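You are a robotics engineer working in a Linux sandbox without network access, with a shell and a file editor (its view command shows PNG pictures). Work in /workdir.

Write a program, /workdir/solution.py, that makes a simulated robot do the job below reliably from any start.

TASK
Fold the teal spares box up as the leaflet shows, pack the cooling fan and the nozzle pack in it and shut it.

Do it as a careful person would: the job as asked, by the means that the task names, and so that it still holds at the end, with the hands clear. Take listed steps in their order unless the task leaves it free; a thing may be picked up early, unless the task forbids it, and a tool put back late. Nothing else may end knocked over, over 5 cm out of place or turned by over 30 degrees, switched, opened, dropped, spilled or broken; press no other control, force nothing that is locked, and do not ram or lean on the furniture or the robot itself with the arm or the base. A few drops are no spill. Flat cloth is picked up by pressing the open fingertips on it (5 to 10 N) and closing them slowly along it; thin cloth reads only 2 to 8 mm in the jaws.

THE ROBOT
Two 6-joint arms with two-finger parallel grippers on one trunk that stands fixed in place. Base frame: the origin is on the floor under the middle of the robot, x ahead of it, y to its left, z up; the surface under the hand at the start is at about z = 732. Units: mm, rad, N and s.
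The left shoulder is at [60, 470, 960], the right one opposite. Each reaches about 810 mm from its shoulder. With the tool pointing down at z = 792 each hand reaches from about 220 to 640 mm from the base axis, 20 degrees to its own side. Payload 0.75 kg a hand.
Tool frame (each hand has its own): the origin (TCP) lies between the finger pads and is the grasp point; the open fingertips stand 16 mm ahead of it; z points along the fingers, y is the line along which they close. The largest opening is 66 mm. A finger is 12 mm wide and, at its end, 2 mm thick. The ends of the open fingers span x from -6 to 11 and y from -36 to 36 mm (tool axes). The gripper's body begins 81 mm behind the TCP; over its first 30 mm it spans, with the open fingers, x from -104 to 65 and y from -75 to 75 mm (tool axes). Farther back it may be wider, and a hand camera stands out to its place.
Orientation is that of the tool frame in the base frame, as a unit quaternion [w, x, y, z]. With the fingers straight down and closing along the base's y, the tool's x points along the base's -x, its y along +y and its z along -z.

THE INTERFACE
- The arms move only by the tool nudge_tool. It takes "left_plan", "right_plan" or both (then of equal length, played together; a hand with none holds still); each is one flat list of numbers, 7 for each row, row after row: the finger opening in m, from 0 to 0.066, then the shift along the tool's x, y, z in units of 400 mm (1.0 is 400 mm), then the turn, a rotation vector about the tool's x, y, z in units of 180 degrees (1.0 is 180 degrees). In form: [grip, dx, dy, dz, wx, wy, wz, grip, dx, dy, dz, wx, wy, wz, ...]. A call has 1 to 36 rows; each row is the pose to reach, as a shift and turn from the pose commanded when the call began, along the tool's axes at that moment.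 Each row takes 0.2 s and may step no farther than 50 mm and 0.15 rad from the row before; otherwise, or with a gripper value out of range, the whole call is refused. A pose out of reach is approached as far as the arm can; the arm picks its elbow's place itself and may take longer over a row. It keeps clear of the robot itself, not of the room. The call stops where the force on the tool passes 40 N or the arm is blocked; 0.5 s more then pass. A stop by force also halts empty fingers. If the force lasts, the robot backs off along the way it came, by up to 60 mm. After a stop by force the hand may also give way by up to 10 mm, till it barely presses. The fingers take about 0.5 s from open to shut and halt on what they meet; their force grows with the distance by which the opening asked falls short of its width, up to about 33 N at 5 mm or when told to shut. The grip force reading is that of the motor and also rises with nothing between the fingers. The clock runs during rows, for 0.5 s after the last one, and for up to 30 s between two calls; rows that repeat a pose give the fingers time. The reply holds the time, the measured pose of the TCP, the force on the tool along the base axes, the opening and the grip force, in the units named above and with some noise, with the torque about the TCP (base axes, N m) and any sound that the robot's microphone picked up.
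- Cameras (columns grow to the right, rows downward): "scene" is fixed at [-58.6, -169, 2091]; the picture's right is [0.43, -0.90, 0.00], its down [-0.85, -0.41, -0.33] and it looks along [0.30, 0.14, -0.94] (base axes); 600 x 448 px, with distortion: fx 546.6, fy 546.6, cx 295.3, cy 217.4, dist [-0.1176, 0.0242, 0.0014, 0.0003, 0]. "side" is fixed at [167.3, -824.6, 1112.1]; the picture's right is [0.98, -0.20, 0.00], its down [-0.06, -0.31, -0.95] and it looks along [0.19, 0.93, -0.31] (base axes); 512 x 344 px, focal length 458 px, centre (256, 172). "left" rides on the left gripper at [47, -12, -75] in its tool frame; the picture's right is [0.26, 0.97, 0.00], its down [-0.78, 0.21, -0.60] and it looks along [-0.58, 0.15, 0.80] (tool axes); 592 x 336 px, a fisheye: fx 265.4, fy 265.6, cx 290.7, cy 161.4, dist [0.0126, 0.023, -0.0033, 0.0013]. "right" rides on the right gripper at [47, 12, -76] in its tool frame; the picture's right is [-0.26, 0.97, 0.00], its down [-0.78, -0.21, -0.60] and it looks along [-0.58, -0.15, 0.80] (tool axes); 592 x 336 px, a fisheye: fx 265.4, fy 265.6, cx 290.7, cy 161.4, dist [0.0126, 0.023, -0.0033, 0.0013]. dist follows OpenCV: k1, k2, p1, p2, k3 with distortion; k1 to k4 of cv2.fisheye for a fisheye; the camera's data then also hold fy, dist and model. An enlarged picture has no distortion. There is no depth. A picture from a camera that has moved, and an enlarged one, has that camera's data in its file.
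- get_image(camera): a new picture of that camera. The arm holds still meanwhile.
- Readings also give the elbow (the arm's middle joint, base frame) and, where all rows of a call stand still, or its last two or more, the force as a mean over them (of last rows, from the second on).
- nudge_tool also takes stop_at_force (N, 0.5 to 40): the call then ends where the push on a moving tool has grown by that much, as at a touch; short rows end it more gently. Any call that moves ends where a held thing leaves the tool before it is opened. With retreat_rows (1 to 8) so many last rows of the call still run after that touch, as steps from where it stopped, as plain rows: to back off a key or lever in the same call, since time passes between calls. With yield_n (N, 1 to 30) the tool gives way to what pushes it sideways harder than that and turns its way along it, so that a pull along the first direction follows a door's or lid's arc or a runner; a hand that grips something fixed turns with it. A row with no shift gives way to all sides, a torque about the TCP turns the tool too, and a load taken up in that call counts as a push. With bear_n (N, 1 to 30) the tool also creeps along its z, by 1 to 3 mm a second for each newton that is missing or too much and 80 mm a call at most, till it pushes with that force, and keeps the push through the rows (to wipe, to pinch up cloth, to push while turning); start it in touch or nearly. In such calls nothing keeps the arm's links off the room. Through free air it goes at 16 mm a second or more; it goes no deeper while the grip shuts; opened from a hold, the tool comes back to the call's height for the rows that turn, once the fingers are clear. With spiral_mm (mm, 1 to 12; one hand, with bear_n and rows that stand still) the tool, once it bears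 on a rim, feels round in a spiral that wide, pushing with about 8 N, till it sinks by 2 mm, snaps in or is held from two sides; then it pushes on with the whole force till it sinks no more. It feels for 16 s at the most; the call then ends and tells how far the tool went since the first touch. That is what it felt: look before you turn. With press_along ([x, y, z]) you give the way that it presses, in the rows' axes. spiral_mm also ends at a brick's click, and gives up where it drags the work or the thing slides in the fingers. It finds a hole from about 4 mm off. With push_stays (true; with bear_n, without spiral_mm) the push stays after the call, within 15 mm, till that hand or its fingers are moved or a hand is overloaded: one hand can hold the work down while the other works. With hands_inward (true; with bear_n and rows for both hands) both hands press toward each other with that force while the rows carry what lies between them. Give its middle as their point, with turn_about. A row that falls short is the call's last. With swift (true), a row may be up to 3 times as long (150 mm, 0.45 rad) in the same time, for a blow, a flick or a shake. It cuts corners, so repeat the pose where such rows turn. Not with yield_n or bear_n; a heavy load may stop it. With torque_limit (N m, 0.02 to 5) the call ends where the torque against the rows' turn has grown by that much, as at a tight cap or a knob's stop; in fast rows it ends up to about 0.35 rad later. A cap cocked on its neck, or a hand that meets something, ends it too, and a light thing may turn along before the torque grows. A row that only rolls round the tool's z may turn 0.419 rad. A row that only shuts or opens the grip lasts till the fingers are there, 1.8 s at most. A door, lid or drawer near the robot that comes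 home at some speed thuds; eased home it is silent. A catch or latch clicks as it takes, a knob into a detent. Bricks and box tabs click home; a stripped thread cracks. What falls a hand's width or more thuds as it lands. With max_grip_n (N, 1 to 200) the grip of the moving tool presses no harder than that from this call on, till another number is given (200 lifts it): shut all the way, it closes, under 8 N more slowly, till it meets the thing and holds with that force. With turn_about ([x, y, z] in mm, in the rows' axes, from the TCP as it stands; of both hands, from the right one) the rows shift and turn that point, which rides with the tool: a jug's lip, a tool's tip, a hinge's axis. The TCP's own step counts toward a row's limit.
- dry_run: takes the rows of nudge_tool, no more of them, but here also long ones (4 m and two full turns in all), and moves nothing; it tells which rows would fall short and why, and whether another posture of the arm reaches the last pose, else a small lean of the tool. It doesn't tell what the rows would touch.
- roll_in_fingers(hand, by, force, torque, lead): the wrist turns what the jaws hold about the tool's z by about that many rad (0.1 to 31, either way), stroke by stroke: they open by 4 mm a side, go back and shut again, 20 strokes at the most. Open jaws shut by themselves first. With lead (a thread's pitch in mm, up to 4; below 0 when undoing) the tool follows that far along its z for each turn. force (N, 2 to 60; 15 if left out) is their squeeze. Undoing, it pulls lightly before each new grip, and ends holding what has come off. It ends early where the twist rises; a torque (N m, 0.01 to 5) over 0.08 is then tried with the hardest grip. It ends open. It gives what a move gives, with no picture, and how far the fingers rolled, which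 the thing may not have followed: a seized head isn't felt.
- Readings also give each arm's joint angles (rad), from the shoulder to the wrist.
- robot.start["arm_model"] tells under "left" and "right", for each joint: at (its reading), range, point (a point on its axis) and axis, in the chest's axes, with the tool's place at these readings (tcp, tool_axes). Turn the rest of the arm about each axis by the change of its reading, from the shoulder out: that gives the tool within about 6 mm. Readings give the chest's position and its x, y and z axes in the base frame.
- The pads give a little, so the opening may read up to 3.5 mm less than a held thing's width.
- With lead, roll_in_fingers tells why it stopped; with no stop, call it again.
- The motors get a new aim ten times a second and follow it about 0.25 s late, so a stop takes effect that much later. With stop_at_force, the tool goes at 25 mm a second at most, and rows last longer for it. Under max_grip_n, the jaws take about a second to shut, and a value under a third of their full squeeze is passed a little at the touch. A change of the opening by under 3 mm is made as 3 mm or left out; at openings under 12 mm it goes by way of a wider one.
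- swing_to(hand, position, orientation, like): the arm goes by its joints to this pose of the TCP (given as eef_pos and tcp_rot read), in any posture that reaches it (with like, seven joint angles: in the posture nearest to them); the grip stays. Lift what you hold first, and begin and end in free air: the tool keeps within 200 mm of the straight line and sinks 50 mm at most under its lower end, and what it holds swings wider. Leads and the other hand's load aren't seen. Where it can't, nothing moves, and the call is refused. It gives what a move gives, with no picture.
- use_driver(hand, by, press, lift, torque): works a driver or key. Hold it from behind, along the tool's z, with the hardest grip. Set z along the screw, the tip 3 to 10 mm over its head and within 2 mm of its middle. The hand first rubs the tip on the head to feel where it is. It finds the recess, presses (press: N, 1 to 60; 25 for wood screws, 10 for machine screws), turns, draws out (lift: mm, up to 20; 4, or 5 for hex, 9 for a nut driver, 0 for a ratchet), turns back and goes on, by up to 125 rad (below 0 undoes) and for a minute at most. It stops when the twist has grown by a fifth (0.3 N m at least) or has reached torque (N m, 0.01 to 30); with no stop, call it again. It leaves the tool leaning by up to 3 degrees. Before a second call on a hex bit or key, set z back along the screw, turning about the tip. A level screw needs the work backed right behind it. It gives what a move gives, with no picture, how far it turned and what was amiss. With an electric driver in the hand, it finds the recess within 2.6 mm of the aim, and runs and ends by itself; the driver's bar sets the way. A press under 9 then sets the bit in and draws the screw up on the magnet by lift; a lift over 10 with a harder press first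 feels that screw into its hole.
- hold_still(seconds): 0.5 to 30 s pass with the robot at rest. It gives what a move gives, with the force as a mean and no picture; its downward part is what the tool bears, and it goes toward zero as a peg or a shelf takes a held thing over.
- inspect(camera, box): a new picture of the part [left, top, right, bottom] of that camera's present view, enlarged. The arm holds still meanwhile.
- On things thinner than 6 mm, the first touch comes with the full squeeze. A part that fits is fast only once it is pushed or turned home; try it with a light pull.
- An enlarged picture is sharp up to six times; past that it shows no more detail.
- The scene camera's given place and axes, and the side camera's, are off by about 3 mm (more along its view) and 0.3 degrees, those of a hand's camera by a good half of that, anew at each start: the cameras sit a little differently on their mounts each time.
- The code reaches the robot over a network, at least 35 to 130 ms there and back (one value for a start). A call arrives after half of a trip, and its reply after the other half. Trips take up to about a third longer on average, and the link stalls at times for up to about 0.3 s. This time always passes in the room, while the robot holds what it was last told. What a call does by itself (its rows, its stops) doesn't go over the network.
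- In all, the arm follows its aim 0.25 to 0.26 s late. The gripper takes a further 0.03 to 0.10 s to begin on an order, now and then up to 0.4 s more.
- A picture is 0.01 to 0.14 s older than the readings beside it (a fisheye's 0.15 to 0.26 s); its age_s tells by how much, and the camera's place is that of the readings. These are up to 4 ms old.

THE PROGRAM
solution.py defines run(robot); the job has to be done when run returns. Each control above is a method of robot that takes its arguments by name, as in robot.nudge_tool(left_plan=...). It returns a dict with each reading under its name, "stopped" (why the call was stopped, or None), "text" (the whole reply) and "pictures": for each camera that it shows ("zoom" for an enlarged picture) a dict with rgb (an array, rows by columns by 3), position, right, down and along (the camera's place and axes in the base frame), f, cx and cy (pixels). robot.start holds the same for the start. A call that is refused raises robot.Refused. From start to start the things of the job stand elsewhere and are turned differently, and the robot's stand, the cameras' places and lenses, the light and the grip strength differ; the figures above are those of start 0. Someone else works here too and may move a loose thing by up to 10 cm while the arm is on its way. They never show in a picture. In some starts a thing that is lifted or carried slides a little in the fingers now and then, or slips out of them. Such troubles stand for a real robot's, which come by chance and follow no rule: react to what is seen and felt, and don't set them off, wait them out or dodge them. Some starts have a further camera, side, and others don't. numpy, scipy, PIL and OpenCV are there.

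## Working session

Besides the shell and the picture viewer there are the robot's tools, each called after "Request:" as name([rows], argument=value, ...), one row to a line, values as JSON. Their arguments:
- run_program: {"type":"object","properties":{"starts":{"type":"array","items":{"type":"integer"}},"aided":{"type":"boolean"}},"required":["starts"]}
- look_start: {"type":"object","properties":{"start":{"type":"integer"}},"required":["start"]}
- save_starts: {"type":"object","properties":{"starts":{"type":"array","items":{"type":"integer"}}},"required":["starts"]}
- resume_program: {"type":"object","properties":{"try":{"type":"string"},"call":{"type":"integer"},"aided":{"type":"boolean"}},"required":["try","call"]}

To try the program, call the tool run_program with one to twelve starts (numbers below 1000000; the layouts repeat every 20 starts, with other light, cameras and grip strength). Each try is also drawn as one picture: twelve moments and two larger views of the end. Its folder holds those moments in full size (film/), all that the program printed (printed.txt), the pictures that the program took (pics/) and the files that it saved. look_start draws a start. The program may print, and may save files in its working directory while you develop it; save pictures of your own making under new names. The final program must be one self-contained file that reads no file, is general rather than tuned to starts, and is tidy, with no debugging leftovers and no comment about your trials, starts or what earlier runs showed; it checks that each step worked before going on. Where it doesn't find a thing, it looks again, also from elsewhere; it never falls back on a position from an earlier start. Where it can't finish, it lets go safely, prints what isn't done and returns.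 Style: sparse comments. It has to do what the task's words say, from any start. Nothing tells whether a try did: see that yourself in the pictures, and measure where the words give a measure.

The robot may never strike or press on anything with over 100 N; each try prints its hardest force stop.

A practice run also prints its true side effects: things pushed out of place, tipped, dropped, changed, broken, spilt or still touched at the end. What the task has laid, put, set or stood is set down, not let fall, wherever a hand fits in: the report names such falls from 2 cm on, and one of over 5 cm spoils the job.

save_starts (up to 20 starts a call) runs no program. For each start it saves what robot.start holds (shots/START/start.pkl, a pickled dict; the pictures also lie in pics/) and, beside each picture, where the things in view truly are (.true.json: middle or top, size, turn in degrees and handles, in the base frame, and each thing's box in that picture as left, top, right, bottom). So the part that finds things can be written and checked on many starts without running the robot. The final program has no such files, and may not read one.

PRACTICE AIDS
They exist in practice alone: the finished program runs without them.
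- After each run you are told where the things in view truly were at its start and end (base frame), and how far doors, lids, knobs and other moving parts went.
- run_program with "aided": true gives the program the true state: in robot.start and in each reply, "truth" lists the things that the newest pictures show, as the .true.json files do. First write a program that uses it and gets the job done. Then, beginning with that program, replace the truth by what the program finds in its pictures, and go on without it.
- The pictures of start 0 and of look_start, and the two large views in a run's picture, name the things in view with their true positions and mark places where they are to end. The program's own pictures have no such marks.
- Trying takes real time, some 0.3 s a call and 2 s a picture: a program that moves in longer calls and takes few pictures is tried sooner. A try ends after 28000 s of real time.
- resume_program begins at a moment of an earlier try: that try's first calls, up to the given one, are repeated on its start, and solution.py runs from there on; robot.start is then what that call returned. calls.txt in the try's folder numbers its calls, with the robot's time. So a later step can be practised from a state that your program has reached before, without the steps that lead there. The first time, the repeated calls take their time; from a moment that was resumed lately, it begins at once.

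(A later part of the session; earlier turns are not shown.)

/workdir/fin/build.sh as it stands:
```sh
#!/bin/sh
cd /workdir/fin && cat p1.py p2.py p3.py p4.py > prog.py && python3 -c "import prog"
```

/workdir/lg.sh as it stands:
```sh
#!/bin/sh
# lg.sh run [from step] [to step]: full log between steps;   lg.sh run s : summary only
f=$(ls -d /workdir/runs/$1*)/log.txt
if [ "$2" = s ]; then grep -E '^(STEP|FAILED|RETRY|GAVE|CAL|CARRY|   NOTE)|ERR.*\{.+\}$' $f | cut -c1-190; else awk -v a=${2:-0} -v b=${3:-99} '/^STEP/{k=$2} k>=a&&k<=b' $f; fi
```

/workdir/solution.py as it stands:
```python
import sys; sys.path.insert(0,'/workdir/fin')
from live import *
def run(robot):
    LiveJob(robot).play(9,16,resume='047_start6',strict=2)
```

View /workdir/runs/051_start6/film.png

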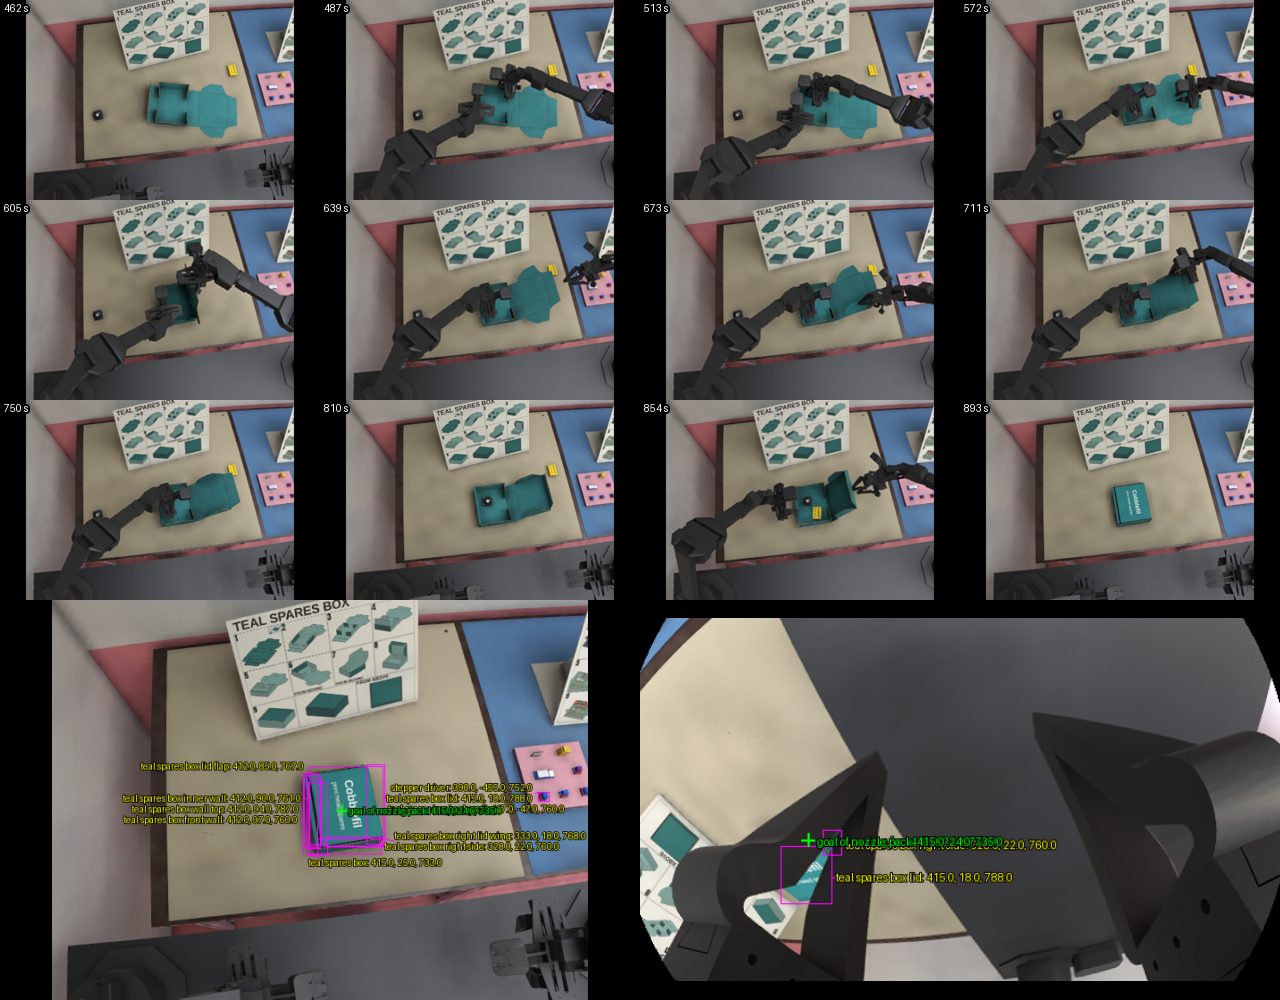

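```bash
cd /workdir; ./lg.sh 051 14 16 | grep -v ^LOOK | cut -c1-170; ./lg.sh 051 9 9 | cut -c1-170 | sed -n 27,40p
```

```text
STEP 14 pack the cooling fan call 352 real 233
CARRY cooling fan [412. 361. 732.] 0 ([409.0, 360.0, 742.0], 99.0) to [433.6  33.2 735. ]
   354 carry:1262 [411.9   8.2 182. ]   F* e[2,0,-3] f[4,-1,0] w66
   356 carry:1275 [411.9   8.2 182. ]   F* e[4,-1,-3] f[0,0,1] w66
   357 carry:1276 [411.9   8.2 181.9]   F* e[0,0,1] f[-1,2,-3] w40
   358 carry:1278 [411.9   8.2 182. ]   F* e[0,-1,1] f[0,0,-3] w40
   359 carry:1280 [411.9   8.2 182. ]   F* e[2,0,0] f[0,0,2] w40
   360 carry:1282 [411.9  13.5 181.9]   F* e[2,-1,-2] f[4,-4,4] w40
   361 carry:1284 [412.   18.3 181.7]   F* e[-2,2,5] f[0,0,-2] w50
   362 carry:1285 [412.   18.3 181.7]   F* e[-1,-1,-2] f[1,0,-4] w50
   363 clear:726 [412.   18.3 181.7]   F* e[-1,0,-1] f[1,-2,-2] w50
STEP 15 pack the nozzle pack call 366 real 252
CARRY nozzle pack [ 559. -308.  732.] 9 ([558.0, -302.0, 741.0], -179.0) to [374.5   2.1 735. ]
   368 carry:1262 [412.   18.3 181.7]   B* e[1,0,-1] f[7,3,0] w66
   370 carry:1275 [412.   18.3 181.7]   B* e[0,1,0] f[-1,0,1] w66
   371 carry:1276 [412.   18.3 181.7]   B* e[2,1,-2] f[-1,-1,6] w40
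   372 carry:1278 [412.   18.3 181.7]   B* e[1,1,-1] f[2,0,-3] w40
   373 carry:1280 [412.1  18.2 181.7]   B* e[1,-1,1] f[-1,-1,2] w40
   374 carry:1282 [412.1  18.2 181.7]   B* e[1,1,-1] f[0,2,4] w40
   375 carry:1284 [412.1  18.2 181.7]   B* e[1,0,0] f[0,1,-2] w48
   376 carry:1285 [412.1  18.2 181.7]   B* e[-1,0,-1] f[1,1,-2] w48
   377 clear:726 [412.1  18.2 181.7]   B* e[0,0,-1] f[1,2,-2] w48
STEP 16 shut the lid call 380 real 273
   381 press:843 [412.   18.3 181.7]   F* e[1,-2,-3] f[4,-2,1] w50
   383 press:846 [412.   19.2 181.8] 2  F* e[1,-2,-1] f[-1,4,20] w50
   385 shut:1198 [412.1  19.4 181.7] 2  F e[2,-3,-1] f[-1,3,22] w50 B* e[0,0,-2] f[2,0,2] w56
   386 shut:1199 [412.1  20.6 181.8] 2 bw=62 F e[2,-4,-1] f[0,2,22] w50 B* e[1,2,0] f[1,1,-3] w56
   387 shut:1201 [412.1  20.8 181.6] 2 bw=87 lid=4 F e[2,-4,-1] f[-1,2,20] w50 B* e[1,2,-1] f[4,3,2] w56
   388 shut:1202 [412.4  21.3 182. ] 2 bw=91 lid=52 F e[2,-4,-1] f[0,3,21] w50 B* e[1,2,-1] f[5,6,3] w56
   389 shut:1203 [413.   24.2 182.2]  lid=48 F* e[-1,-1,-1] f[-1,0,-4] w50 B e[0,1,-1] f[2,3,3] w56
   391 shut:1206 [413.2  24.7 182.2]   F* e[0,-2,-3] f[4,-3,1] w50 B e[0,0,-1] f[3,4,2] w56
   392 shut:1208 [414.   26.2 182.2]  lid=70 flap=118 F* e[0,4,3] f[0,-3,3] w50 B* e[0,-5,3] f[5,8,2] w57
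   393 shut:1211 [414.3  25.9 182.3]  bw=86 lid=75 flap=106 F e[0,3,2] f[-2,-2,0] w50 B* e[0,-1,4] f[8,7,4] w56
   394 shut:1212 [414.5  25.7 182.5]  flap=94 nbe=92 fbe=92 F* e[0,0,-1] f[-3,2,-3] w50 B e[0,-1,4] f[5,5,3] w57
   395 shut:1213 [414.8  25.5 182.4]  lid=87 flap=91 nbe=89 fbe=89 F e[-1,0,0] f[-4,2,-2] w50 B* e[0,0,1] f[4,4,3] w57
   396 press:843 [414.8  25.5 182.4]   F* e[1,-1,-2] f[3,-3,2] w50 B e[0,0,0] f[3,3,3] w57
   398 press:846 [415.1  24.4 182.1]  lid=91 flap=88 F* e[0,-2,-2] f[-5,5,15] w49 B e[0,1,-2] f[2,3,2] w57
   401 clear:726 [414.7  25.5 182.3]   F* e[0,-1,-1] f[0,0,-2] w50 B e[1,1,-3] f[1,1,2] w57
   403 clear:726 [414.6  25.4 182.3]   B* e[0,0,0] f[1,0,-2] w56
   247 press_tabs_home:1020 [410.9  18.1 167.2]  wt=81 iw=99 ns=89 F e[1,3,0] f[1,0,6] w9 B* e[11,31,-54] f[-1,-1,1] w0
   248 press_tabs_home:1022 [413.8  19.6 169. ]   F e[0,0,0] f[1,0,7] w9 B* e[1,-1,-2] f[-5,-6,-2] w0
   249 clear:726 [413.8  19.6 169. ]   F e[0,1,0] f[0,1,8] w9 B* e[0,0,-1] f[1,1,-2] w0
   251 lock_front:1058 [413.8  19.6 168.9]   F* e[2,-1,-3] f[0,-1,2] w24
   252 lock_front:1059 [413.8  19.6 169. ]   F* e[1,1,-1] f[2,2,-4] w66
LOOK 253 carry_out:1346/lock_front:1064 [413.7  20.1 168.2] sup 0.94 moved 11.0 cpu 0.3 {} ERR [-0.1  0.5 -0.7] {'wt': 10, 'iw': -9}
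   254 lock_front:1066 [413.8  19.6 169. ]   F* e[-1,-1,-1] f[7,-4,0] w50
   255 lock_front:1067 [413.6  19.9 168.9]  wt=86 iw=93 F* e[1,-2,-1] f[-8,4,22] w50
   256 lock_front:1068 [413.5  20.1 168.9]   F* e[-1,0,-1] f[0,0,-4] w50
   257 clear:726 [413.5  20.1 169. ]   F* e[-1,0,-1] f[1,0,-2] w50
LOOK 259 carry_out:1352 [413.4  20.5 168.3] sup 0.94 moved 0.5 cpu 0.7 {'fw': 90} ERR [-0.1  0.3 -0.7] {'wt': 4, 'iw': -3}
```

```bash
cd /workdir; ls; ls fin; wc -l fin/p*.py; cat h.sh; cat lg.sh
```

```text
fin
h.sh
lg.sh
mont.py
pics
runs
shots
solution.py
src
start0
v
__pycache__
build.sh
chk.py
dryrun.py
ed.py
live.py
p1.py
p2.py
p3.py
p4.py
prog.py
reachmap.py
t1.py
t2.py
   372 fin/p1.py
   290 fin/p2.py
   220 fin/p3.py
   503 fin/p4.py
  1385 fin/prog.py
  2770 total
#!/bin/sh
# h.sh first last [resume] [strict]
R=None; [ -n "$3" ] && [ "$3" != "-" ] && R="'$3'"
cat > /workdir/solution.py <<EOF
import sys; sys.path.insert(0,'/workdir/fin')
from live import *
def run(robot):
    LiveJob(robot).play($1,$2,resume=$R,strict=${4:-2})
EOF
/workdir/fin/build.sh
#!/bin/sh
# lg.sh run [from step] [to step]: full log between steps;   lg.sh run s : summary only
f=$(ls -d /workdir/runs/$1*)/log.txt
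if [ "$2" = s ]; then grep -E '^(STEP|FAILED|RETRY|GAVE|CAL|CARRY|   NOTE)|ERR.*\{.+\}$' $f | cut -c1-190; else awk -v a=${2:-0} -v b=${3:-99} '/^STEP/{k=$2} k>=a&&k<=b' $f; fi
```

```bash
cd /workdir; cat fin/p1.py
```

```text
"""Fold the teal spares box, pack the cooling fan and the nozzle pack in it, and shut it.

Lengths are in mm, forces in N, angles in degrees. The box's frame has u across the box, v toward
its lid and z up; it is mirrored where the lid lies to the left, and the arms then swap parts.
"""
import re
from contextlib import suppress
from functools import partial
from itertools import product

import cv2
import numpy as np
from scipy.optimize import least_squares
from scipy.spatial import ConvexHull, cKDTree
from scipy.spatial.transform import Rotation

TABLE = 732.0
EYE = np.eye(3)
X, Y, Z = EYE


class Failed(Exception):
    """A move did not come off; its step may be tried again."""


class GaveUp(Exception):
    """The job cannot go on."""


# Geometry

def cs(angle):
    return np.cos(np.radians(angle)), np.sin(np.radians(angle))


def Rx(angle):
    c, s = cs(angle)
    return np.array([[1, 0, 0], [0, c, -s], [0, s, c]])


def Ry(angle):
    c, s = cs(angle)
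    return np.array([[c, 0, s], [0, 1, 0], [-s, 0, c]])


def Rz(angle):
    c, s = cs(angle)
    return np.array([[c, -s, 0], [s, c, 0], [0, 0, 1]])


def rot(vector):
    return Rotation.from_rotvec(np.radians(vector)).as_matrix()


def rotvec(R):
    return np.degrees(Rotation.from_matrix(R).as_rotvec())


def atan2(y, x):
    return np.degrees(np.arctan2(y, x))


def acos(x):
    return np.degrees(np.arccos(np.clip(x, -1, 1)))


def wrap(angle):
    return (angle + 180) % 360 - 180


def norm(vectors):
    return np.linalg.norm(vectors, axis=-1)


def unit(vectors):
    return vectors / (norm(vectors)[..., None] + 1e-9)


def block(xs, ys, zs):
    return np.array(list(product(xs, ys, zs)), float)


def aim(heading, pitch, roll=0):
    """Tool axes with the fingers pointing toward heading and down by pitch."""
    return Rz(heading) @ Ry(pitch) @ Rx(roll) @ Ry(90)


TIP = (2.5, 0, 16)
HEEL = (8.5, 0, 16)


class Pose:
    """The tool's own point at p, its axes R, its opening, and the force it is to exert."""

    def __init__(self, p, R, grip, force=(0, 0, 0), point=TIP):
        flip = np.array([1, np.sign(np.linalg.det(R)), 1])
        self.p, self.force = np.array(p, float), np.array(force, float)
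        self.R, self.grip, self.point = R * flip, grip, flip * point
        self.tcp = self.p - self.R @ self.point

    def but(self, shift=(0, 0, 0), grip=None, force=(0, 0, 0)):
        return Pose(self.p + shift, self.R, self.grip if grip is None else grip, force, self.point)

    def toward(self, other, share):
        def mix(a, b):
            return a + (b - a) * share
        return Pose(mix(self.p, other.p), self.R @ rot(rotvec(self.R.T @ other.R) * share),
                    mix(self.grip, other.grip), mix(self.force, other.force), mix(self.point, other.point))


class Frame:
    def __init__(self, origin, axes):
        self.origin, self.axes = np.array(origin, float), axes

    def at(self, points):
        return self.origin + np.asarray(points) @ self.axes.T

    def local(self, points):
        return (points - self.origin) @ self.axes

    def sub(self, origin=(0, 0, 0), axes=EYE):
        return Frame(self.at(origin), self.axes @ axes)

    def about(self, centre, axes):
        return self.sub(centre, axes).sub(-np.array(centre))

    def pose(self, p, R, grip, force=(0, 0, 0), point=TIP):
        return Pose(self.at(p), self.axes @ R, grip, self.axes @ force, point)


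# The arms

UPPER, UPPER_BEND, FOREARM, WRIST = 305.85, 11.227, 300.0, 199.7
LIMITS = np.array([[-175, -104, 2, -175, -105, -175], [175, 70, 178, 175, 126, 175]])
FRICTION = np.array([0.13, 1.2, 0.36, 0.1, 0.12, 0.2])
STIFFNESS = np.array([2970, 7330, 4010, 436, 908, 175])  # N mm per degree
PLATE_FRONT, PLATE_TOP = 178, 833
HAND_PARTS = [block((-25, 25), (-75, 75), (-81, -104)),
              block((20, 65), (-25, 25), (-74, -105)),
              block((-108, -25), (-24, 24), (-98, -140)),
              block((-32, 32), (-32, 32), (-104, -225))]


def fingers(opening):
    inner = opening / 2
    finger = np.r_[block((-3, 8), (inner, inner + 3), (16,)), block((-24, 26), (inner, inner + 26), (-45, -81))]
    return [finger, finger * (1, -1, 1)]


class Arm:
    def __init__(self, name, reply):
        self.name = name
        self.sign = -1 if name == 'left' else 1
        self.shoulder = np.array([60.0, -470 * self.sign, 960])
        self.offsets, self.mount, self.heading, self.lift = np.zeros((4, 6))
        self.read(reply)
        self.order = self.read_p, self.read_R
        self.settle(66)

    def read(self, reply):
        if self.name + '_eef_pos' in reply:
            self.read_q = np.degrees(reply[self.name + '_joint angles'])[[0, 1, 3, 4, 5, 6]]
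            self.read_p = np.array(reply[self.name + '_eef_pos'])
            self.read_R = Rotation.from_quat(np.roll(reply[self.name + '_tcp_rot'], -1)).as_matrix()
            self.width = reply[self.name + '_width']

    @property
    def q(self):
        return self.read_q + self.offsets

    @property
    def tip(self):
        return Frame(*self.tool(self.q)).at(TIP)

    @property
    def miss(self):
        return Frame(*self.tool(self.q)).at(self.goal.point) - self.goal.p

    def trim(self):
        """Allow from now on for what the last move, through free air, fell short by."""
        self.lift = self.lift + self.goal_q - self.q

    def settle(self, grip):
        """Take the measured pose as the one that the next move starts from."""
        self.goal_q, self.goal = self.q, Pose(self.tip, self.tool(self.q)[1], grip)

    def links(self, q):
        base = Rz(self.sign * q[0])
        elbow = self.shoulder + base @ Ry(q[1] + UPPER_BEND) @ Z * UPPER
        forearm = base @ Ry(q[1] + q[2] - 90)
        wrist = elbow + forearm[:, 0] * FOREARM
        R = forearm @ Rx(self.sign * q[3]) @ Ry(q[4]) @ Rx(self.sign * q[5]) @ Ry(90)
        return base, elbow, forearm, wrist, R

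    def tool(self, q):
        *_, wrist, R = self.links(q)
        return wrist + R[:, 2] * WRIST, R

    def spare_reach(self, pose):
        return UPPER + FOREARM - norm(pose.tcp - pose.R[:, 2] * WRIST - self.shoulder)

    def in_reach(self, pose):
        """The pose, drawn toward the shoulder if it lies beyond full stretch."""
        return pose.but(unit(self.shoulder - pose.tcp + pose.R[:, 2] * WRIST) * max(3 - self.spare_reach(pose), 0))

    def solve(self, pose):
        w = pose.tcp - pose.R[:, 2] * WRIST - self.shoulder
        span, heading = norm(w), atan2(w[1], w[0])
        q1 = acos(w[2] / span) - acos((UPPER**2 + span**2 - FOREARM**2) / (2 * UPPER * span)) - UPPER_BEND
        q2 = 180 - acos((UPPER**2 + FOREARM**2 - span**2) / (2 * UPPER * FOREARM)) + UPPER_BEND
        M = (Rz(heading) @ Ry(q1 + q2 - 90)).T @ pose.R @ Ry(-90)
        return np.array([self.sign * heading, q1, q2, self.sign * atan2(M[1, 0], -M[2, 0]),
                         acos(M[0, 0]), self.sign * atan2(M[0, 1], M[0, 2])])

    def joint_room(self, q):
        return min((q - self.offsets - LIMITS[0]).min(), (LIMITS[1] - q + self.offsets).min())

    def sag(self, q):
        """How far the joints sink under the arm's own weight."""
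        base, elbow, _, wrist, R = self.links(q)
        mass = np.array([0.8, 1.1, 1.1])
        out = np.array([self.shoulder + (elbow - self.shoulder) * 0.68, elbow + (wrist - elbow) * 0.55,
                        wrist + R[:, 2] * 80]) @ base[:, 0]
        return np.array([0, 1.324e-3 * mass @ (out - self.shoulder @ base[:, 0]),
                         0.687e-3 * mass[1:] @ (out[1:] - elbow @ base[:, 0]), 0, 0, 0])

    def give(self, q, pose):
        """How far the joints must be asked beyond q to exert the pose's force."""
        base, elbow, forearm, wrist, R = self.links(q)
        axes = [self.sign * Z, base[:, 1], base[:, 1], self.sign * forearm[:, 0],
                (forearm @ Rx(self.sign * q[3]))[:, 1], self.sign * R[:, 2]]
        levers = pose.p - np.array([self.shoulder, self.shoulder, elbow, wrist, wrist, wrist])
        return np.cross(axes, levers) @ pose.force / STIFFNESS

    def ease(self, path):
        """How far a path keeps from full stretch, a straight wrist, the joints' ends and the robot's plate."""
        between = [a.toward(b, share) for a, b in zip(path, path[1:]) if np.abs(a.R - b.R).max() > 0.2
                   for share in (0.25, 0.5, 0.75)]
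        least = 5
        for pose in path + between:
            q, hand = self.solve(pose), Frame(pose.tcp, pose.R).at(np.vstack(HAND_PARTS))
            plate = np.maximum(hand[:, 0] - PLATE_FRONT, hand[:, 2] - PLATE_TOP).min()
            least = min(least, self.spare_reach(pose) / 2 - 6, q[4] - 14, self.joint_room(q) - 4, plate / 2 - 9)
        return least

    def choose(self, path, *options):
        """The easiest of the paths that the options give; each option's first value is preferred."""
        def merit(choice):
            return self.ease(path(*choice)) - 0.04 * sum(abs(c - o[0]) for c, o in zip(choice, options))
        return max(product(*options), key=merit)

    def solids(self):
        base, elbow, forearm, wrist, R = self.links(self.q)
        upper = Frame(self.shoulder, base @ Ry(self.q[1] + UPPER_BEND))
        return [Frame(*self.tool(self.q)).at(part) for part in fingers(self.width) + HAND_PARTS] + [
            Frame(elbow, forearm).at(block((-30, FOREARM + 25), (-36, 36), (-30, 30))),
            upper.at(block((-60, 40), (-45, 45), (-40, UPPER + 30)))]


class Rig:
    """Plays paths of poses, allowing for the joints' offsets, sag, friction and give."""

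    def __init__(self, robot):
        self.robot = robot
        self.arms = [Arm(name, robot.start) for name in ('left', 'right')]
        self.clicks = 0

    def call(self, control, **arguments):
        try:
            reply = getattr(self.robot, control)(**arguments)
        except self.robot.Refused as refusal:
            raise Failed(f'{control} was refused: {refusal}') from None
        for arm in self.arms:
            arm.read(reply)
        self.clicks += ' '.join(re.findall(r'heard:.*', reply['text'])).count('click')
        return reply

    def wait(self, seconds):
        self.call('hold_still', seconds=seconds)

    def swing(self, arm, pose):
        q = arm.solve(pose) - arm.offsets
        p, R = arm.tool(q)
        self.call('swing_to', hand=arm.name, position=p.tolist(), like=np.radians(np.insert(q, 2, 0)).tolist(),
                  orientation=np.roll(Rotation.from_matrix(R).as_quat(), 1).tolist())
        arm.settle(arm.goal.grip)
        arm.order, arm.lift = (p, R), np.zeros(6)

    @staticmethod
    def sample(paths, speed, turn, hold):
        """Each arm's poses, one for every row."""
        count = max(map(len, paths.values()))
        paths = {arm: [arm.goal, *path] + [path[-1]] * (count - len(path)) for arm, path in paths.items()}
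        times = [max(max(norm(b.tcp - a.tcp + (b.R - a.R) @ TIP) / speed, norm(rotvec(a.R.T @ b.R)) / turn,
                         abs(b.grip - a.grip) / 100, norm(b.force - a.force) / 25, 1e-3)
                     for a, b in (path[k:k + 2] for path in paths.values())) for k in range(count)]
        ends = np.r_[0, np.cumsum(times)]
        rows = int(np.ceil(ends[-1] / 0.2))
        places = np.interp(np.arange(1, rows + hold + 1) / rows * ends[-1], ends, range(count + 1))
        legs = np.minimum(places.astype(int), count - 1)
        return {arm: [path[k].toward(path[k + 1], place - k) for k, place in zip(legs, places)]
                for arm, path in paths.items()}

    @staticmethod
    def trace(arm, poses):
        """For each pose: itself, its joint angles, the joints' way of travel and the angles to ask for."""
        heading, last, steps = arm.heading, arm.q + arm.give(arm.goal_q, arm.goal), []
        for pose in poses:
            q = arm.solve(pose)
            if arm.spare_reach(pose) < 0.5 or arm.joint_room(q) < 1:
                raise Failed(f'the {arm.name} hand cannot reach {pose.p.round()}')
            wanted = q + arm.give(q, pose)
            moving = np.abs(wanted - last) > 0.07
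            heading, last = np.where(moving, np.sign(wanted - last), heading), np.where(moving, wanted, last)
            steps.append((pose, q, heading, wanted - arm.offsets - arm.sag(q) + FRICTION * heading))
        return steps

    @staticmethod
    def rows(traces, first):
        """As many rows as one call takes, from a step on, and the step that each row belongs to."""
        rows, last, owners = {arm: [] for arm in traces}, {arm: arm.order for arm in traces}, []
        for k in range(first, min(map(len, traces.values()))):
            ends = {arm: arm.tool(steps[k][3] + arm.lift) for arm, steps in traces.items()}
            moves = {arm: (p - last[arm][0], rotvec(last[arm][1].T @ R)) for arm, (p, R) in ends.items()}
            parts = 1 + int(max(max(norm(shift) / 48, norm(turn) / 8.3) for shift, turn in moves.values()))
            if owners and len(owners) + parts > 36:
                break
            for (arm, (shift, turn)), share in product(moves.items(), np.arange(1, parts + 1) / parts):
                (p, R), origin = last[arm], Frame(*arm.order)
                rows[arm] += [np.clip(traces[arm][k][0].grip, 0, 66) / 1000, *origin.local(p + shift * share) / 400,
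                              *rotvec(origin.axes.T @ R @ rot(turn * share)) / 180]
            last, owners = ends, owners + [k] * parts
        return rows, last, owners

    def move(self, paths, speed=100, turn=30, hold=1, **options):
        traces = {arm: self.trace(arm, poses) for arm, poses in self.sample(paths, speed, turn, hold).items()}
        count, done = min(map(len, traces.values())), 0
        for _ in range(count + 3):
            rows, orders, owners = self.rows(traces, done)
            plans = {arm.name + '_plan': [float(x) for x in row] for arm, row in rows.items()}
            reply = self.call('nudge_tool', **plans, **options)
            for arm, steps in traces.items():
                arm.order, (arm.goal, arm.goal_q, arm.heading, _) = orders[arm], steps[owners[-1]]
            done, stop = owners[-1] + 1, reply['stopped']
            if stop:
                # After a stop the motors hold the measured pose and bear the arms' weight by themselves.
                for arm in self.arms:
                    arm.order, arm.lift = (arm.read_p, arm.read_R), arm.sag(arm.q)
                row = re.search(r'row (\d+).*left the tool', stop)
                if not row:
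                    self.abort(stop)
                done = min(owners[min(int(row[1]), len(owners)) - 1] + 1, count - 1)
                for arm in self.arms:
                    traces.setdefault(arm, self.trace(arm, [arm.goal]) * count)
            elif 'out of reach' in reply['text']:
                for arm in traces:
                    if f'{arm.name} hand out of reach' in reply['text']:
                        arm.order = arm.tool(arm.read_q - arm.sag(arm.q) + arm.lift)
                self.abort('a pose was out of reach')
            if done == count:
                return
        self.abort('a move kept stopping')

    def abort(self, why):
        for arm in self.arms:
            arm.settle(arm.goal.grip)
        raise Failed(why)

    def go(self, arm, *path, **options):
        self.move({arm: path}, **options)
```

```bash
cd /workdir; cat fin/p2.py
```

```text
# The box

def both_halves(half):
    return half + [(-u, v) for u, v in reversed(half)]


def mirrored(outline, su, sv=1):
    return [(su * u, sv * v) for u, v in outline]


SIDE = [(86.5, -68.8), (139.4, -68.8), (139.4, 68.8), (86.5, 68.8)]
EAR = [(90, 68.3), (137.8, 68.3), (137.8, 108.3), (128.2, 128.1), (90, 128.1)]
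WING = [(82, 131.2), (90.9, 133), (100.2, 138.6), (109.2, 149), (126.5, 180.3), (126.5, 233.3), (82, 250.5)]
ENDS = {1: 'near', -1: 'far'}
# Each panel's parent, the (u, v) that leads square onto its crease, and its outline in the flat blank.
PANELS = {
    'base': (None, None, both_halves([(86.5, -71.6), (86.5, 71.6)])),
    'front wall': ('base', (0, -71.6), both_halves([(88, -124.6), (86.5, -71.6)])),
    'wall top': ('front wall', (0, -124.6), both_halves([(84, -131.3), (84, -124.6)])),
    'inner wall': ('wall top', (0, -131.3), both_halves([(80.7, -182.7), (83.8, -131.3)])),
    'back wall': ('base', (0, 71.6), both_halves([(86.5, 71.6), (86.5, 124.6)])),
    'lid': ('back wall', (0, 124.6), both_halves([(82.6, 124.6), (82.6, 257.6)])),
    'flap': ('lid', (0, 257.6), both_halves([(77, 257.6), (65.3, 302)])),
    **{f'{end} side': ('base', (su * 86.5, 0), mirrored(SIDE, su)) for su, end in ENDS.items()},
    **{f'{end} front ear': (f'{end} side', (0, -68.3), mirrored(EAR, su, -1)) for su, end in ENDS.items()},
    **{f'{end} back ear': (f'{end} side', (0, 68.3), mirrored(EAR, su)) for su, end in ENDS.items()},
    **{f'{end} wing': ('lid', (su * 82, 0), mirrored(WING, su)) for su, end in ENDS.items()}}
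NAMES = list(PANELS)
HALF_CARD = 1.5


def panel_frames(angles):
    frames = {'base': Frame((0, 0, HALF_CARD), EYE)}
    for name, angle in zip(NAMES[1:], angles):
        parent, (u, v), _ = PANELS[name]
        frames[name] = frames[parent].about((u, v, 0), Rx(angle * np.sign(v)) if v else Ry(-angle * np.sign(u)))
    return frames


def family(name):
    return [name] + [member for child in NAMES if PANELS[child][0] == name for member in family(child)]


def card_model():
    """The panels as slabs (planes, and which of them are teal), and points along their edges."""
    planes, teal = np.tile([0, 0, 1, -HALF_CARD], (len(NAMES), 9, 1)), np.ones((len(NAMES), 9), bool)
    edges = []
    for i, name in enumerate(NAMES):
        outline = np.array([(u, v, 0) for u, v in PANELS[name][2]])
        creases = [np.array([*crease, 0]) for other, (parent, crease, _) in PANELS.items()
                   if parent and name in (other, parent)]
        planes[i, 0, 2] = -1
        for k, (a, b) in enumerate(zip(outline, np.roll(outline, -1, 0))):
            along = unit(b - a)
            out = np.cross(along, Z) * np.sign(np.cross(along, Z) @ (a - outline.mean(0)))
            planes[i, k + 2] = [*out, -out @ a]
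            teal[i, k + 2] = any(max(abs((end - c) @ unit(c)) for end in (a, b)) < 1 for c in creases)
            edges += [(i, *(a + along * s + Z * face), *along)
                      for s in np.arange(2.5, norm(b - a) - 2, 4.5) for face in (HALF_CARD, -HALF_CARD)]
    edges = np.array(edges)
    return planes, teal, edges[:, 0].astype(int), edges[:, 1:4], edges[:, 4:]


PLANES, PLANE_IS_TEAL, EDGE_PANEL, EDGE_POINT, EDGE_ALONG = card_model()


class Box:
    """A state of the box: x, y and heading in the job's own coordinates, then the creases' angles."""

    def __init__(self, state, mirror):
        self.state, self.mirror = np.array(state, float), mirror
        self.place = self.state[:3]
        self.frame = Frame((state[0], mirror * state[1], TABLE), np.diag([1, mirror, 1]) @ Rz(state[2]))
        frames = panel_frames(self.state[3:]).values()
        self.origins = self.frame.at([frame.origin for frame in frames])
        self.axes = self.frame.axes @ np.array([frame.axes for frame in frames])

    def __getitem__(self, name):
        return self.state[2 + NAMES.index(name)]

    def moved(self, place):
        return Box([*place, *self.state[3:]], self.mirror)

    def bent(self, angles):
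        return Box([*self.place, *(angles.get(name, self[name]) for name in NAMES[1:])], self.mirror)

    def outlines(self):
        return [Frame(origin, axes).at([(u, v, 0) for u, v in outline])
                for origin, axes, (_, _, outline) in zip(self.origins, self.axes, PANELS.values())]

    def edge_points(self, which=slice(None), ahead=0):
        panel, points = EDGE_PANEL[which], EDGE_POINT[which] + ahead * EDGE_ALONG[which]
        return self.origins[panel] + np.einsum('nij,nj->ni', self.axes[panel], points)

    def shows_teal(self, eye, targets):
        """Whether each ray from the eye meets a teal face first."""
        normals = np.einsum('pij,pkj->pki', self.axes, PLANES[..., :3])
        gaps = np.einsum('pki,pi->pk', normals, self.origins - eye) - PLANES[..., 3]
        rates = (unit(targets - eye) @ normals.reshape(-1, 3).T).reshape(-1, *gaps.shape) + 1e-9
        depths = gaps / rates
        entries = np.where(rates < 0, depths, 0)
        entry = entries.max(2)
        entry[entry > np.where(rates > 0, depths, np.inf).min(2)] = np.inf
        rays, first = np.arange(len(targets)), entry.argmin(1)
        return np.isfinite(entry[rays, first]) & PLANE_IS_TEAL[first, entries[rays, first].argmax(1)]


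# Seeing

def tealness(rgb):
    return (rgb[..., 1] - rgb[..., 0]) / (rgb.mean(-1) + 12)


class View:
    """A picture, moved by a correction of its camera's place, with what the arms hide blanked out."""

    def __init__(self, picture, correction, hidden=()):
        self.picture = picture
        self.eye = correction.at(picture['position'])
        self.axes = np.array([picture[axis] for axis in ('right', 'down', 'along')]) @ correction.axes.T
        self.rgb = cv2.GaussianBlur(picture['rgb'].astype(np.float32), (0, 0), 0.7)
        mask = np.zeros(self.rgb.shape[:2], np.uint8)
        for solid in hidden:
            if picture.get('model') == 'fisheye' or norm(unit(solid - self.eye) - self.axes[2]).min() < 0.8:
                cv2.fillConvexPoly(mask, cv2.convexHull(self.project(solid).clip(-9999, 9999).astype(np.int32)), 1)
        self.rgb[cv2.dilate(mask, np.ones((7, 7), np.uint8)) > 0] = np.nan

    def correction(self, slip):
        """The camera's slip (a shift, then a turn about itself) as a motion of the whole frame."""
        return Frame(slip[:3], EYE).about(self.eye, rot(slip[3:]))

    def project(self, points, slip=None):
        if slip is not None:
            points = self.correction(slip).local(points)
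        x, y, z = np.moveaxis((points - self.eye) @ self.axes.T, -1, 0)
        lens, k = self.picture, self.picture.get('dist')
        if lens.get('model') == 'fisheye':
            radius = np.hypot(x, y) + 1e-9
            angle = np.arctan2(radius, z)
            scale = angle * np.polyval([*k[3::-1], 1], angle**2) / radius
            a, b = x * scale, y * scale
        else:
            a, b = x / z, y / z
            if k is not None:
                r2 = np.minimum(a * a + b * b, 1.5)
                scale = np.polyval([k[4], k[1], k[0], 1], r2)
                a, b = (a * scale + 2 * k[2] * a * b + k[3] * (r2 + 2 * a * a),
                        b * scale + 2 * k[3] * a * b + k[2] * (r2 + 2 * b * b))
        return np.stack([lens['cx'] + lens['f'] * a, lens['cy'] + lens.get('fy', lens['f']) * b], -1)

    def colours(self, pixels):
        pixels = pixels.astype(np.float32)
        return cv2.remap(self.rgb, pixels[..., 0], pixels[..., 1], cv2.INTER_LINEAR, borderValue=(np.nan,) * 3)

    def from_above(self, low, high, cell, height=0):
        """A map of a level plane: each cell's place and colour."""
        x, y = np.meshgrid(np.arange(low[0], high[0], cell), np.arange(low[1], high[1], cell))
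        places = np.dstack([x, y, np.full(x.shape, TABLE + height)])
        return places[..., :2], self.colours(self.project(places))


def match_edges(view, box, reach, slip=None, which=None):
    """The teal borders that the box should show, and where within reach (pixels) the picture has them."""
    which = np.arange(len(EDGE_PANEL)) if which is None else which
    eye = view.eye if slip is None else view.eye + slip[:3]
    points = box.edge_points(which)
    along = box.edge_points(which, 1) - points
    across = np.cross(unit(points - eye), along)
    keep = (norm(across) > 0.35) & np.isfinite(view.colours(view.project(points, slip)[None])[0, :, 0])
    across = unit(across) * norm(points - eye)[:, None] / view.picture['f']
    teal = np.zeros((4, len(which)), bool)
    teal[:, keep] = [box.shows_teal(eye, (points + k * across)[keep]) for k in (-2, -0.3, 0.3, 2)]
    keep &= (teal[0] == teal[1]) & (teal[1] != teal[2]) & (teal[2] == teal[3])
    if not keep.any():
        return which[keep], np.zeros((0, 2)), np.zeros((0, 2)), keep[keep]
    which, points, along = which[keep], points[keep], along[keep]
    pixels = view.project(points, slip)
    normals = unit(view.project(points + along, slip) - pixels)[:, ::-1] * (1, -1)
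    outward = view.project(points + (across * np.where(teal[0], 1, -1)[:, None])[keep], slip) - pixels
    normals *= np.sign((normals * outward).sum(1))[:, None]
    steps = np.arange(-reach - 3, reach + 3.1, 0.5)
    rgb = view.colours(pixels[:, None] + normals[:, None] * steps[:, None])
    level = np.clip((tealness(rgb) - 0.08) / 0.3, 0, 1)
    drop = np.nan_to_num(level[:, 2:-10] - level[:, 10:-2])
    best = np.argmax(drop * (1 - 0.3 * np.abs(steps[6:-6]) / reach), 1)
    rows, near = np.arange(len(best))[:, None], best[:, None] + np.arange(12)
    slope = np.nan_to_num(np.diff(rgb[..., 0] - rgb[..., 1]))[rows, near].clip(1e-3) ** 2
    offsets = (slope * (steps[near] + 0.25)).sum(1) / slope.sum(1)
    return which, pixels + normals * offsets[:, None], normals, drop[rows[:, 0], best] > 0.55


def fit(view, box, prior, spread, reaches):
    """Fit the box's state and the camera's slip to a picture, each as far as its spread lets it."""
    values, free, split = np.r_[box.state, np.zeros(6)], spread > 0, len(box.state)

    def errors(x, sample):
        values[free] = x
        pixels = view.project(Box(values[:split], box.mirror).edge_points(which[sample]), values[split:])
        return ((pixels - targets[sample]) * normals[sample]).sum(1)

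    def cost(x, noise):
        e = errors(x, found) / noise
        return np.r_[np.sign(e) * np.sqrt(np.log1p(e * e)), (x - prior[free]) / spread[free]]

    for reach in reaches:
        which, targets, normals, found = match_edges(view, Box(values[:split], box.mirror), reach, values[split:])
        if found.sum() < 12:
            return box, np.zeros(6), 0.0
        best = least_squares(cost, values[free], args=(max(reach / 4, 1),), x_scale='jac', max_nfev=15).x
        close = np.abs(errors(best, found)) < 1.5
    return Box(values[:split], box.mirror), values[split:], close.sum() / (len(found) + 20)


def scan(view, box, name, low=0, high=112):
    """The box with one crease at the angle that agrees best with the picture."""
    which = np.flatnonzero(np.isin(EDGE_PANEL, [NAMES.index(member) for member in family(name)]))

    def agreement(candidate):
        found = match_edges(view, candidate, 3, which=which)[3]
        return found.sum() - 0.45 * len(found)

    step = 1.2 if 'lid' in family(name) else 4
    return max((box.bent({name: angle}) for angle in np.arange(low, high, step)), key=agreement)


def search(view, box, span, turns, cell=4):
    """The place within span, and the turn, at which the box's outline covers the most teal."""
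    half = 330 // cell
    reach = span + half * cell
    places, rgb = view.from_above(box.frame.origin - reach, box.frame.origin + reach + 1, cell)
    evidence = np.nan_to_num(np.clip((tealness(rgb) - 0.23) / 0.15, -1, 1))
    results = []
    for turn in turns:
        stamp = np.zeros((2 * half + 1,) * 2, np.uint8)
        for corners in box.moved(box.place + (0, 0, turn)).outlines():
            shadow = view.eye + (corners - view.eye) * (view.eye[2] - TABLE) / (view.eye[2] - corners[:, 2:])
            cv2.fillConvexPoly(stamp, (((shadow - box.frame.origin)[:, :2] / cell + half) * 16).astype(np.int32), 1,
                               shift=4)
        _, score, _, (i, j) = cv2.minMaxLoc(cv2.matchTemplate(evidence, stamp.astype(np.float32), cv2.TM_CCORR))
        x, y = places[j + half, i + half]
        results.append((score, (x, box.mirror * y, box.place[2] + turn)))
    return box.moved(max(results)[1])


def stands_out(feature, size, cell):
    """For each cell of a map: by how much a rectangle there outdoes all four rims, and at which heading."""
    layers = np.dstack([np.nan_to_num(feature), np.isfinite(feature)]).astype(np.float32)
    half = int((np.hypot(*size[:2]) / 2 + 10) / cell)
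    grid = np.dstack(np.meshgrid(*[np.arange(-half, half + 1) * cell] * 2))
    headings = np.arange(0, 90 if size[0] == size[1] else 180, 3 * cell)

    def mean(mask):
        total, share = cv2.split(cv2.filter2D(layers, -1, mask / mask.sum(), borderType=cv2.BORDER_CONSTANT))
        return np.where(share > 0.5, total / (share + 1e-6), np.nan)

    scores = []
    for heading in headings:
        local = grid @ Rz(heading)[:2, :2]
        beyond = np.abs(local) - np.array(size[:2]) / 2
        rims = [mean((np.abs(beyond[..., k] - 6) <= 4.5) & (beyond[..., 1 - k] < 0) & (local[..., k] * side > 0))
                for k in (0, 1) for side in (1, -1)]
        band = mean(np.abs(beyond.max(2) + 5) < 5)
        scores.append(np.nan_to_num(band - 0.8 * np.max(rims, 0) - 0.2 * np.median(rims, 0), nan=-1))
    return np.max(scores, 0), headings[np.argmax(scores, 0)]


def blackness(rgb):
    return -np.log(rgb.max(-1) + 10) - 1.5 * np.clip(np.ptp(rgb, axis=-1) / (rgb.mean(-1) + 12), 0.1, 0.35)


def yellowness(rgb):
    return np.log((rgb[..., :2].min(-1) - 0.5 * rgb[..., 2]).clip(0) + 30)


class Thing:
    def __init__(self, name, size, feature, contrast):
        self.name, self.size, self.feature, self.contrast = name, size, feature, contrast
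        self.place, self.heading = None, 0

    def find(self, view, low, high, cell, allowed=None):
        places, rgb = view.from_above(low, high, cell, self.size[2] / 2)
        score, headings = stands_out(self.feature(rgb), self.size, cell)
        if allowed is not None:
            score[~allowed(places)] = -1
        best = np.unravel_index(score.argmax(), score.shape)
        if score[best] > self.contrast:
            self.place, self.heading = np.array([*places[best], TABLE]), headings[best]
        return score[best] > self.contrast
```

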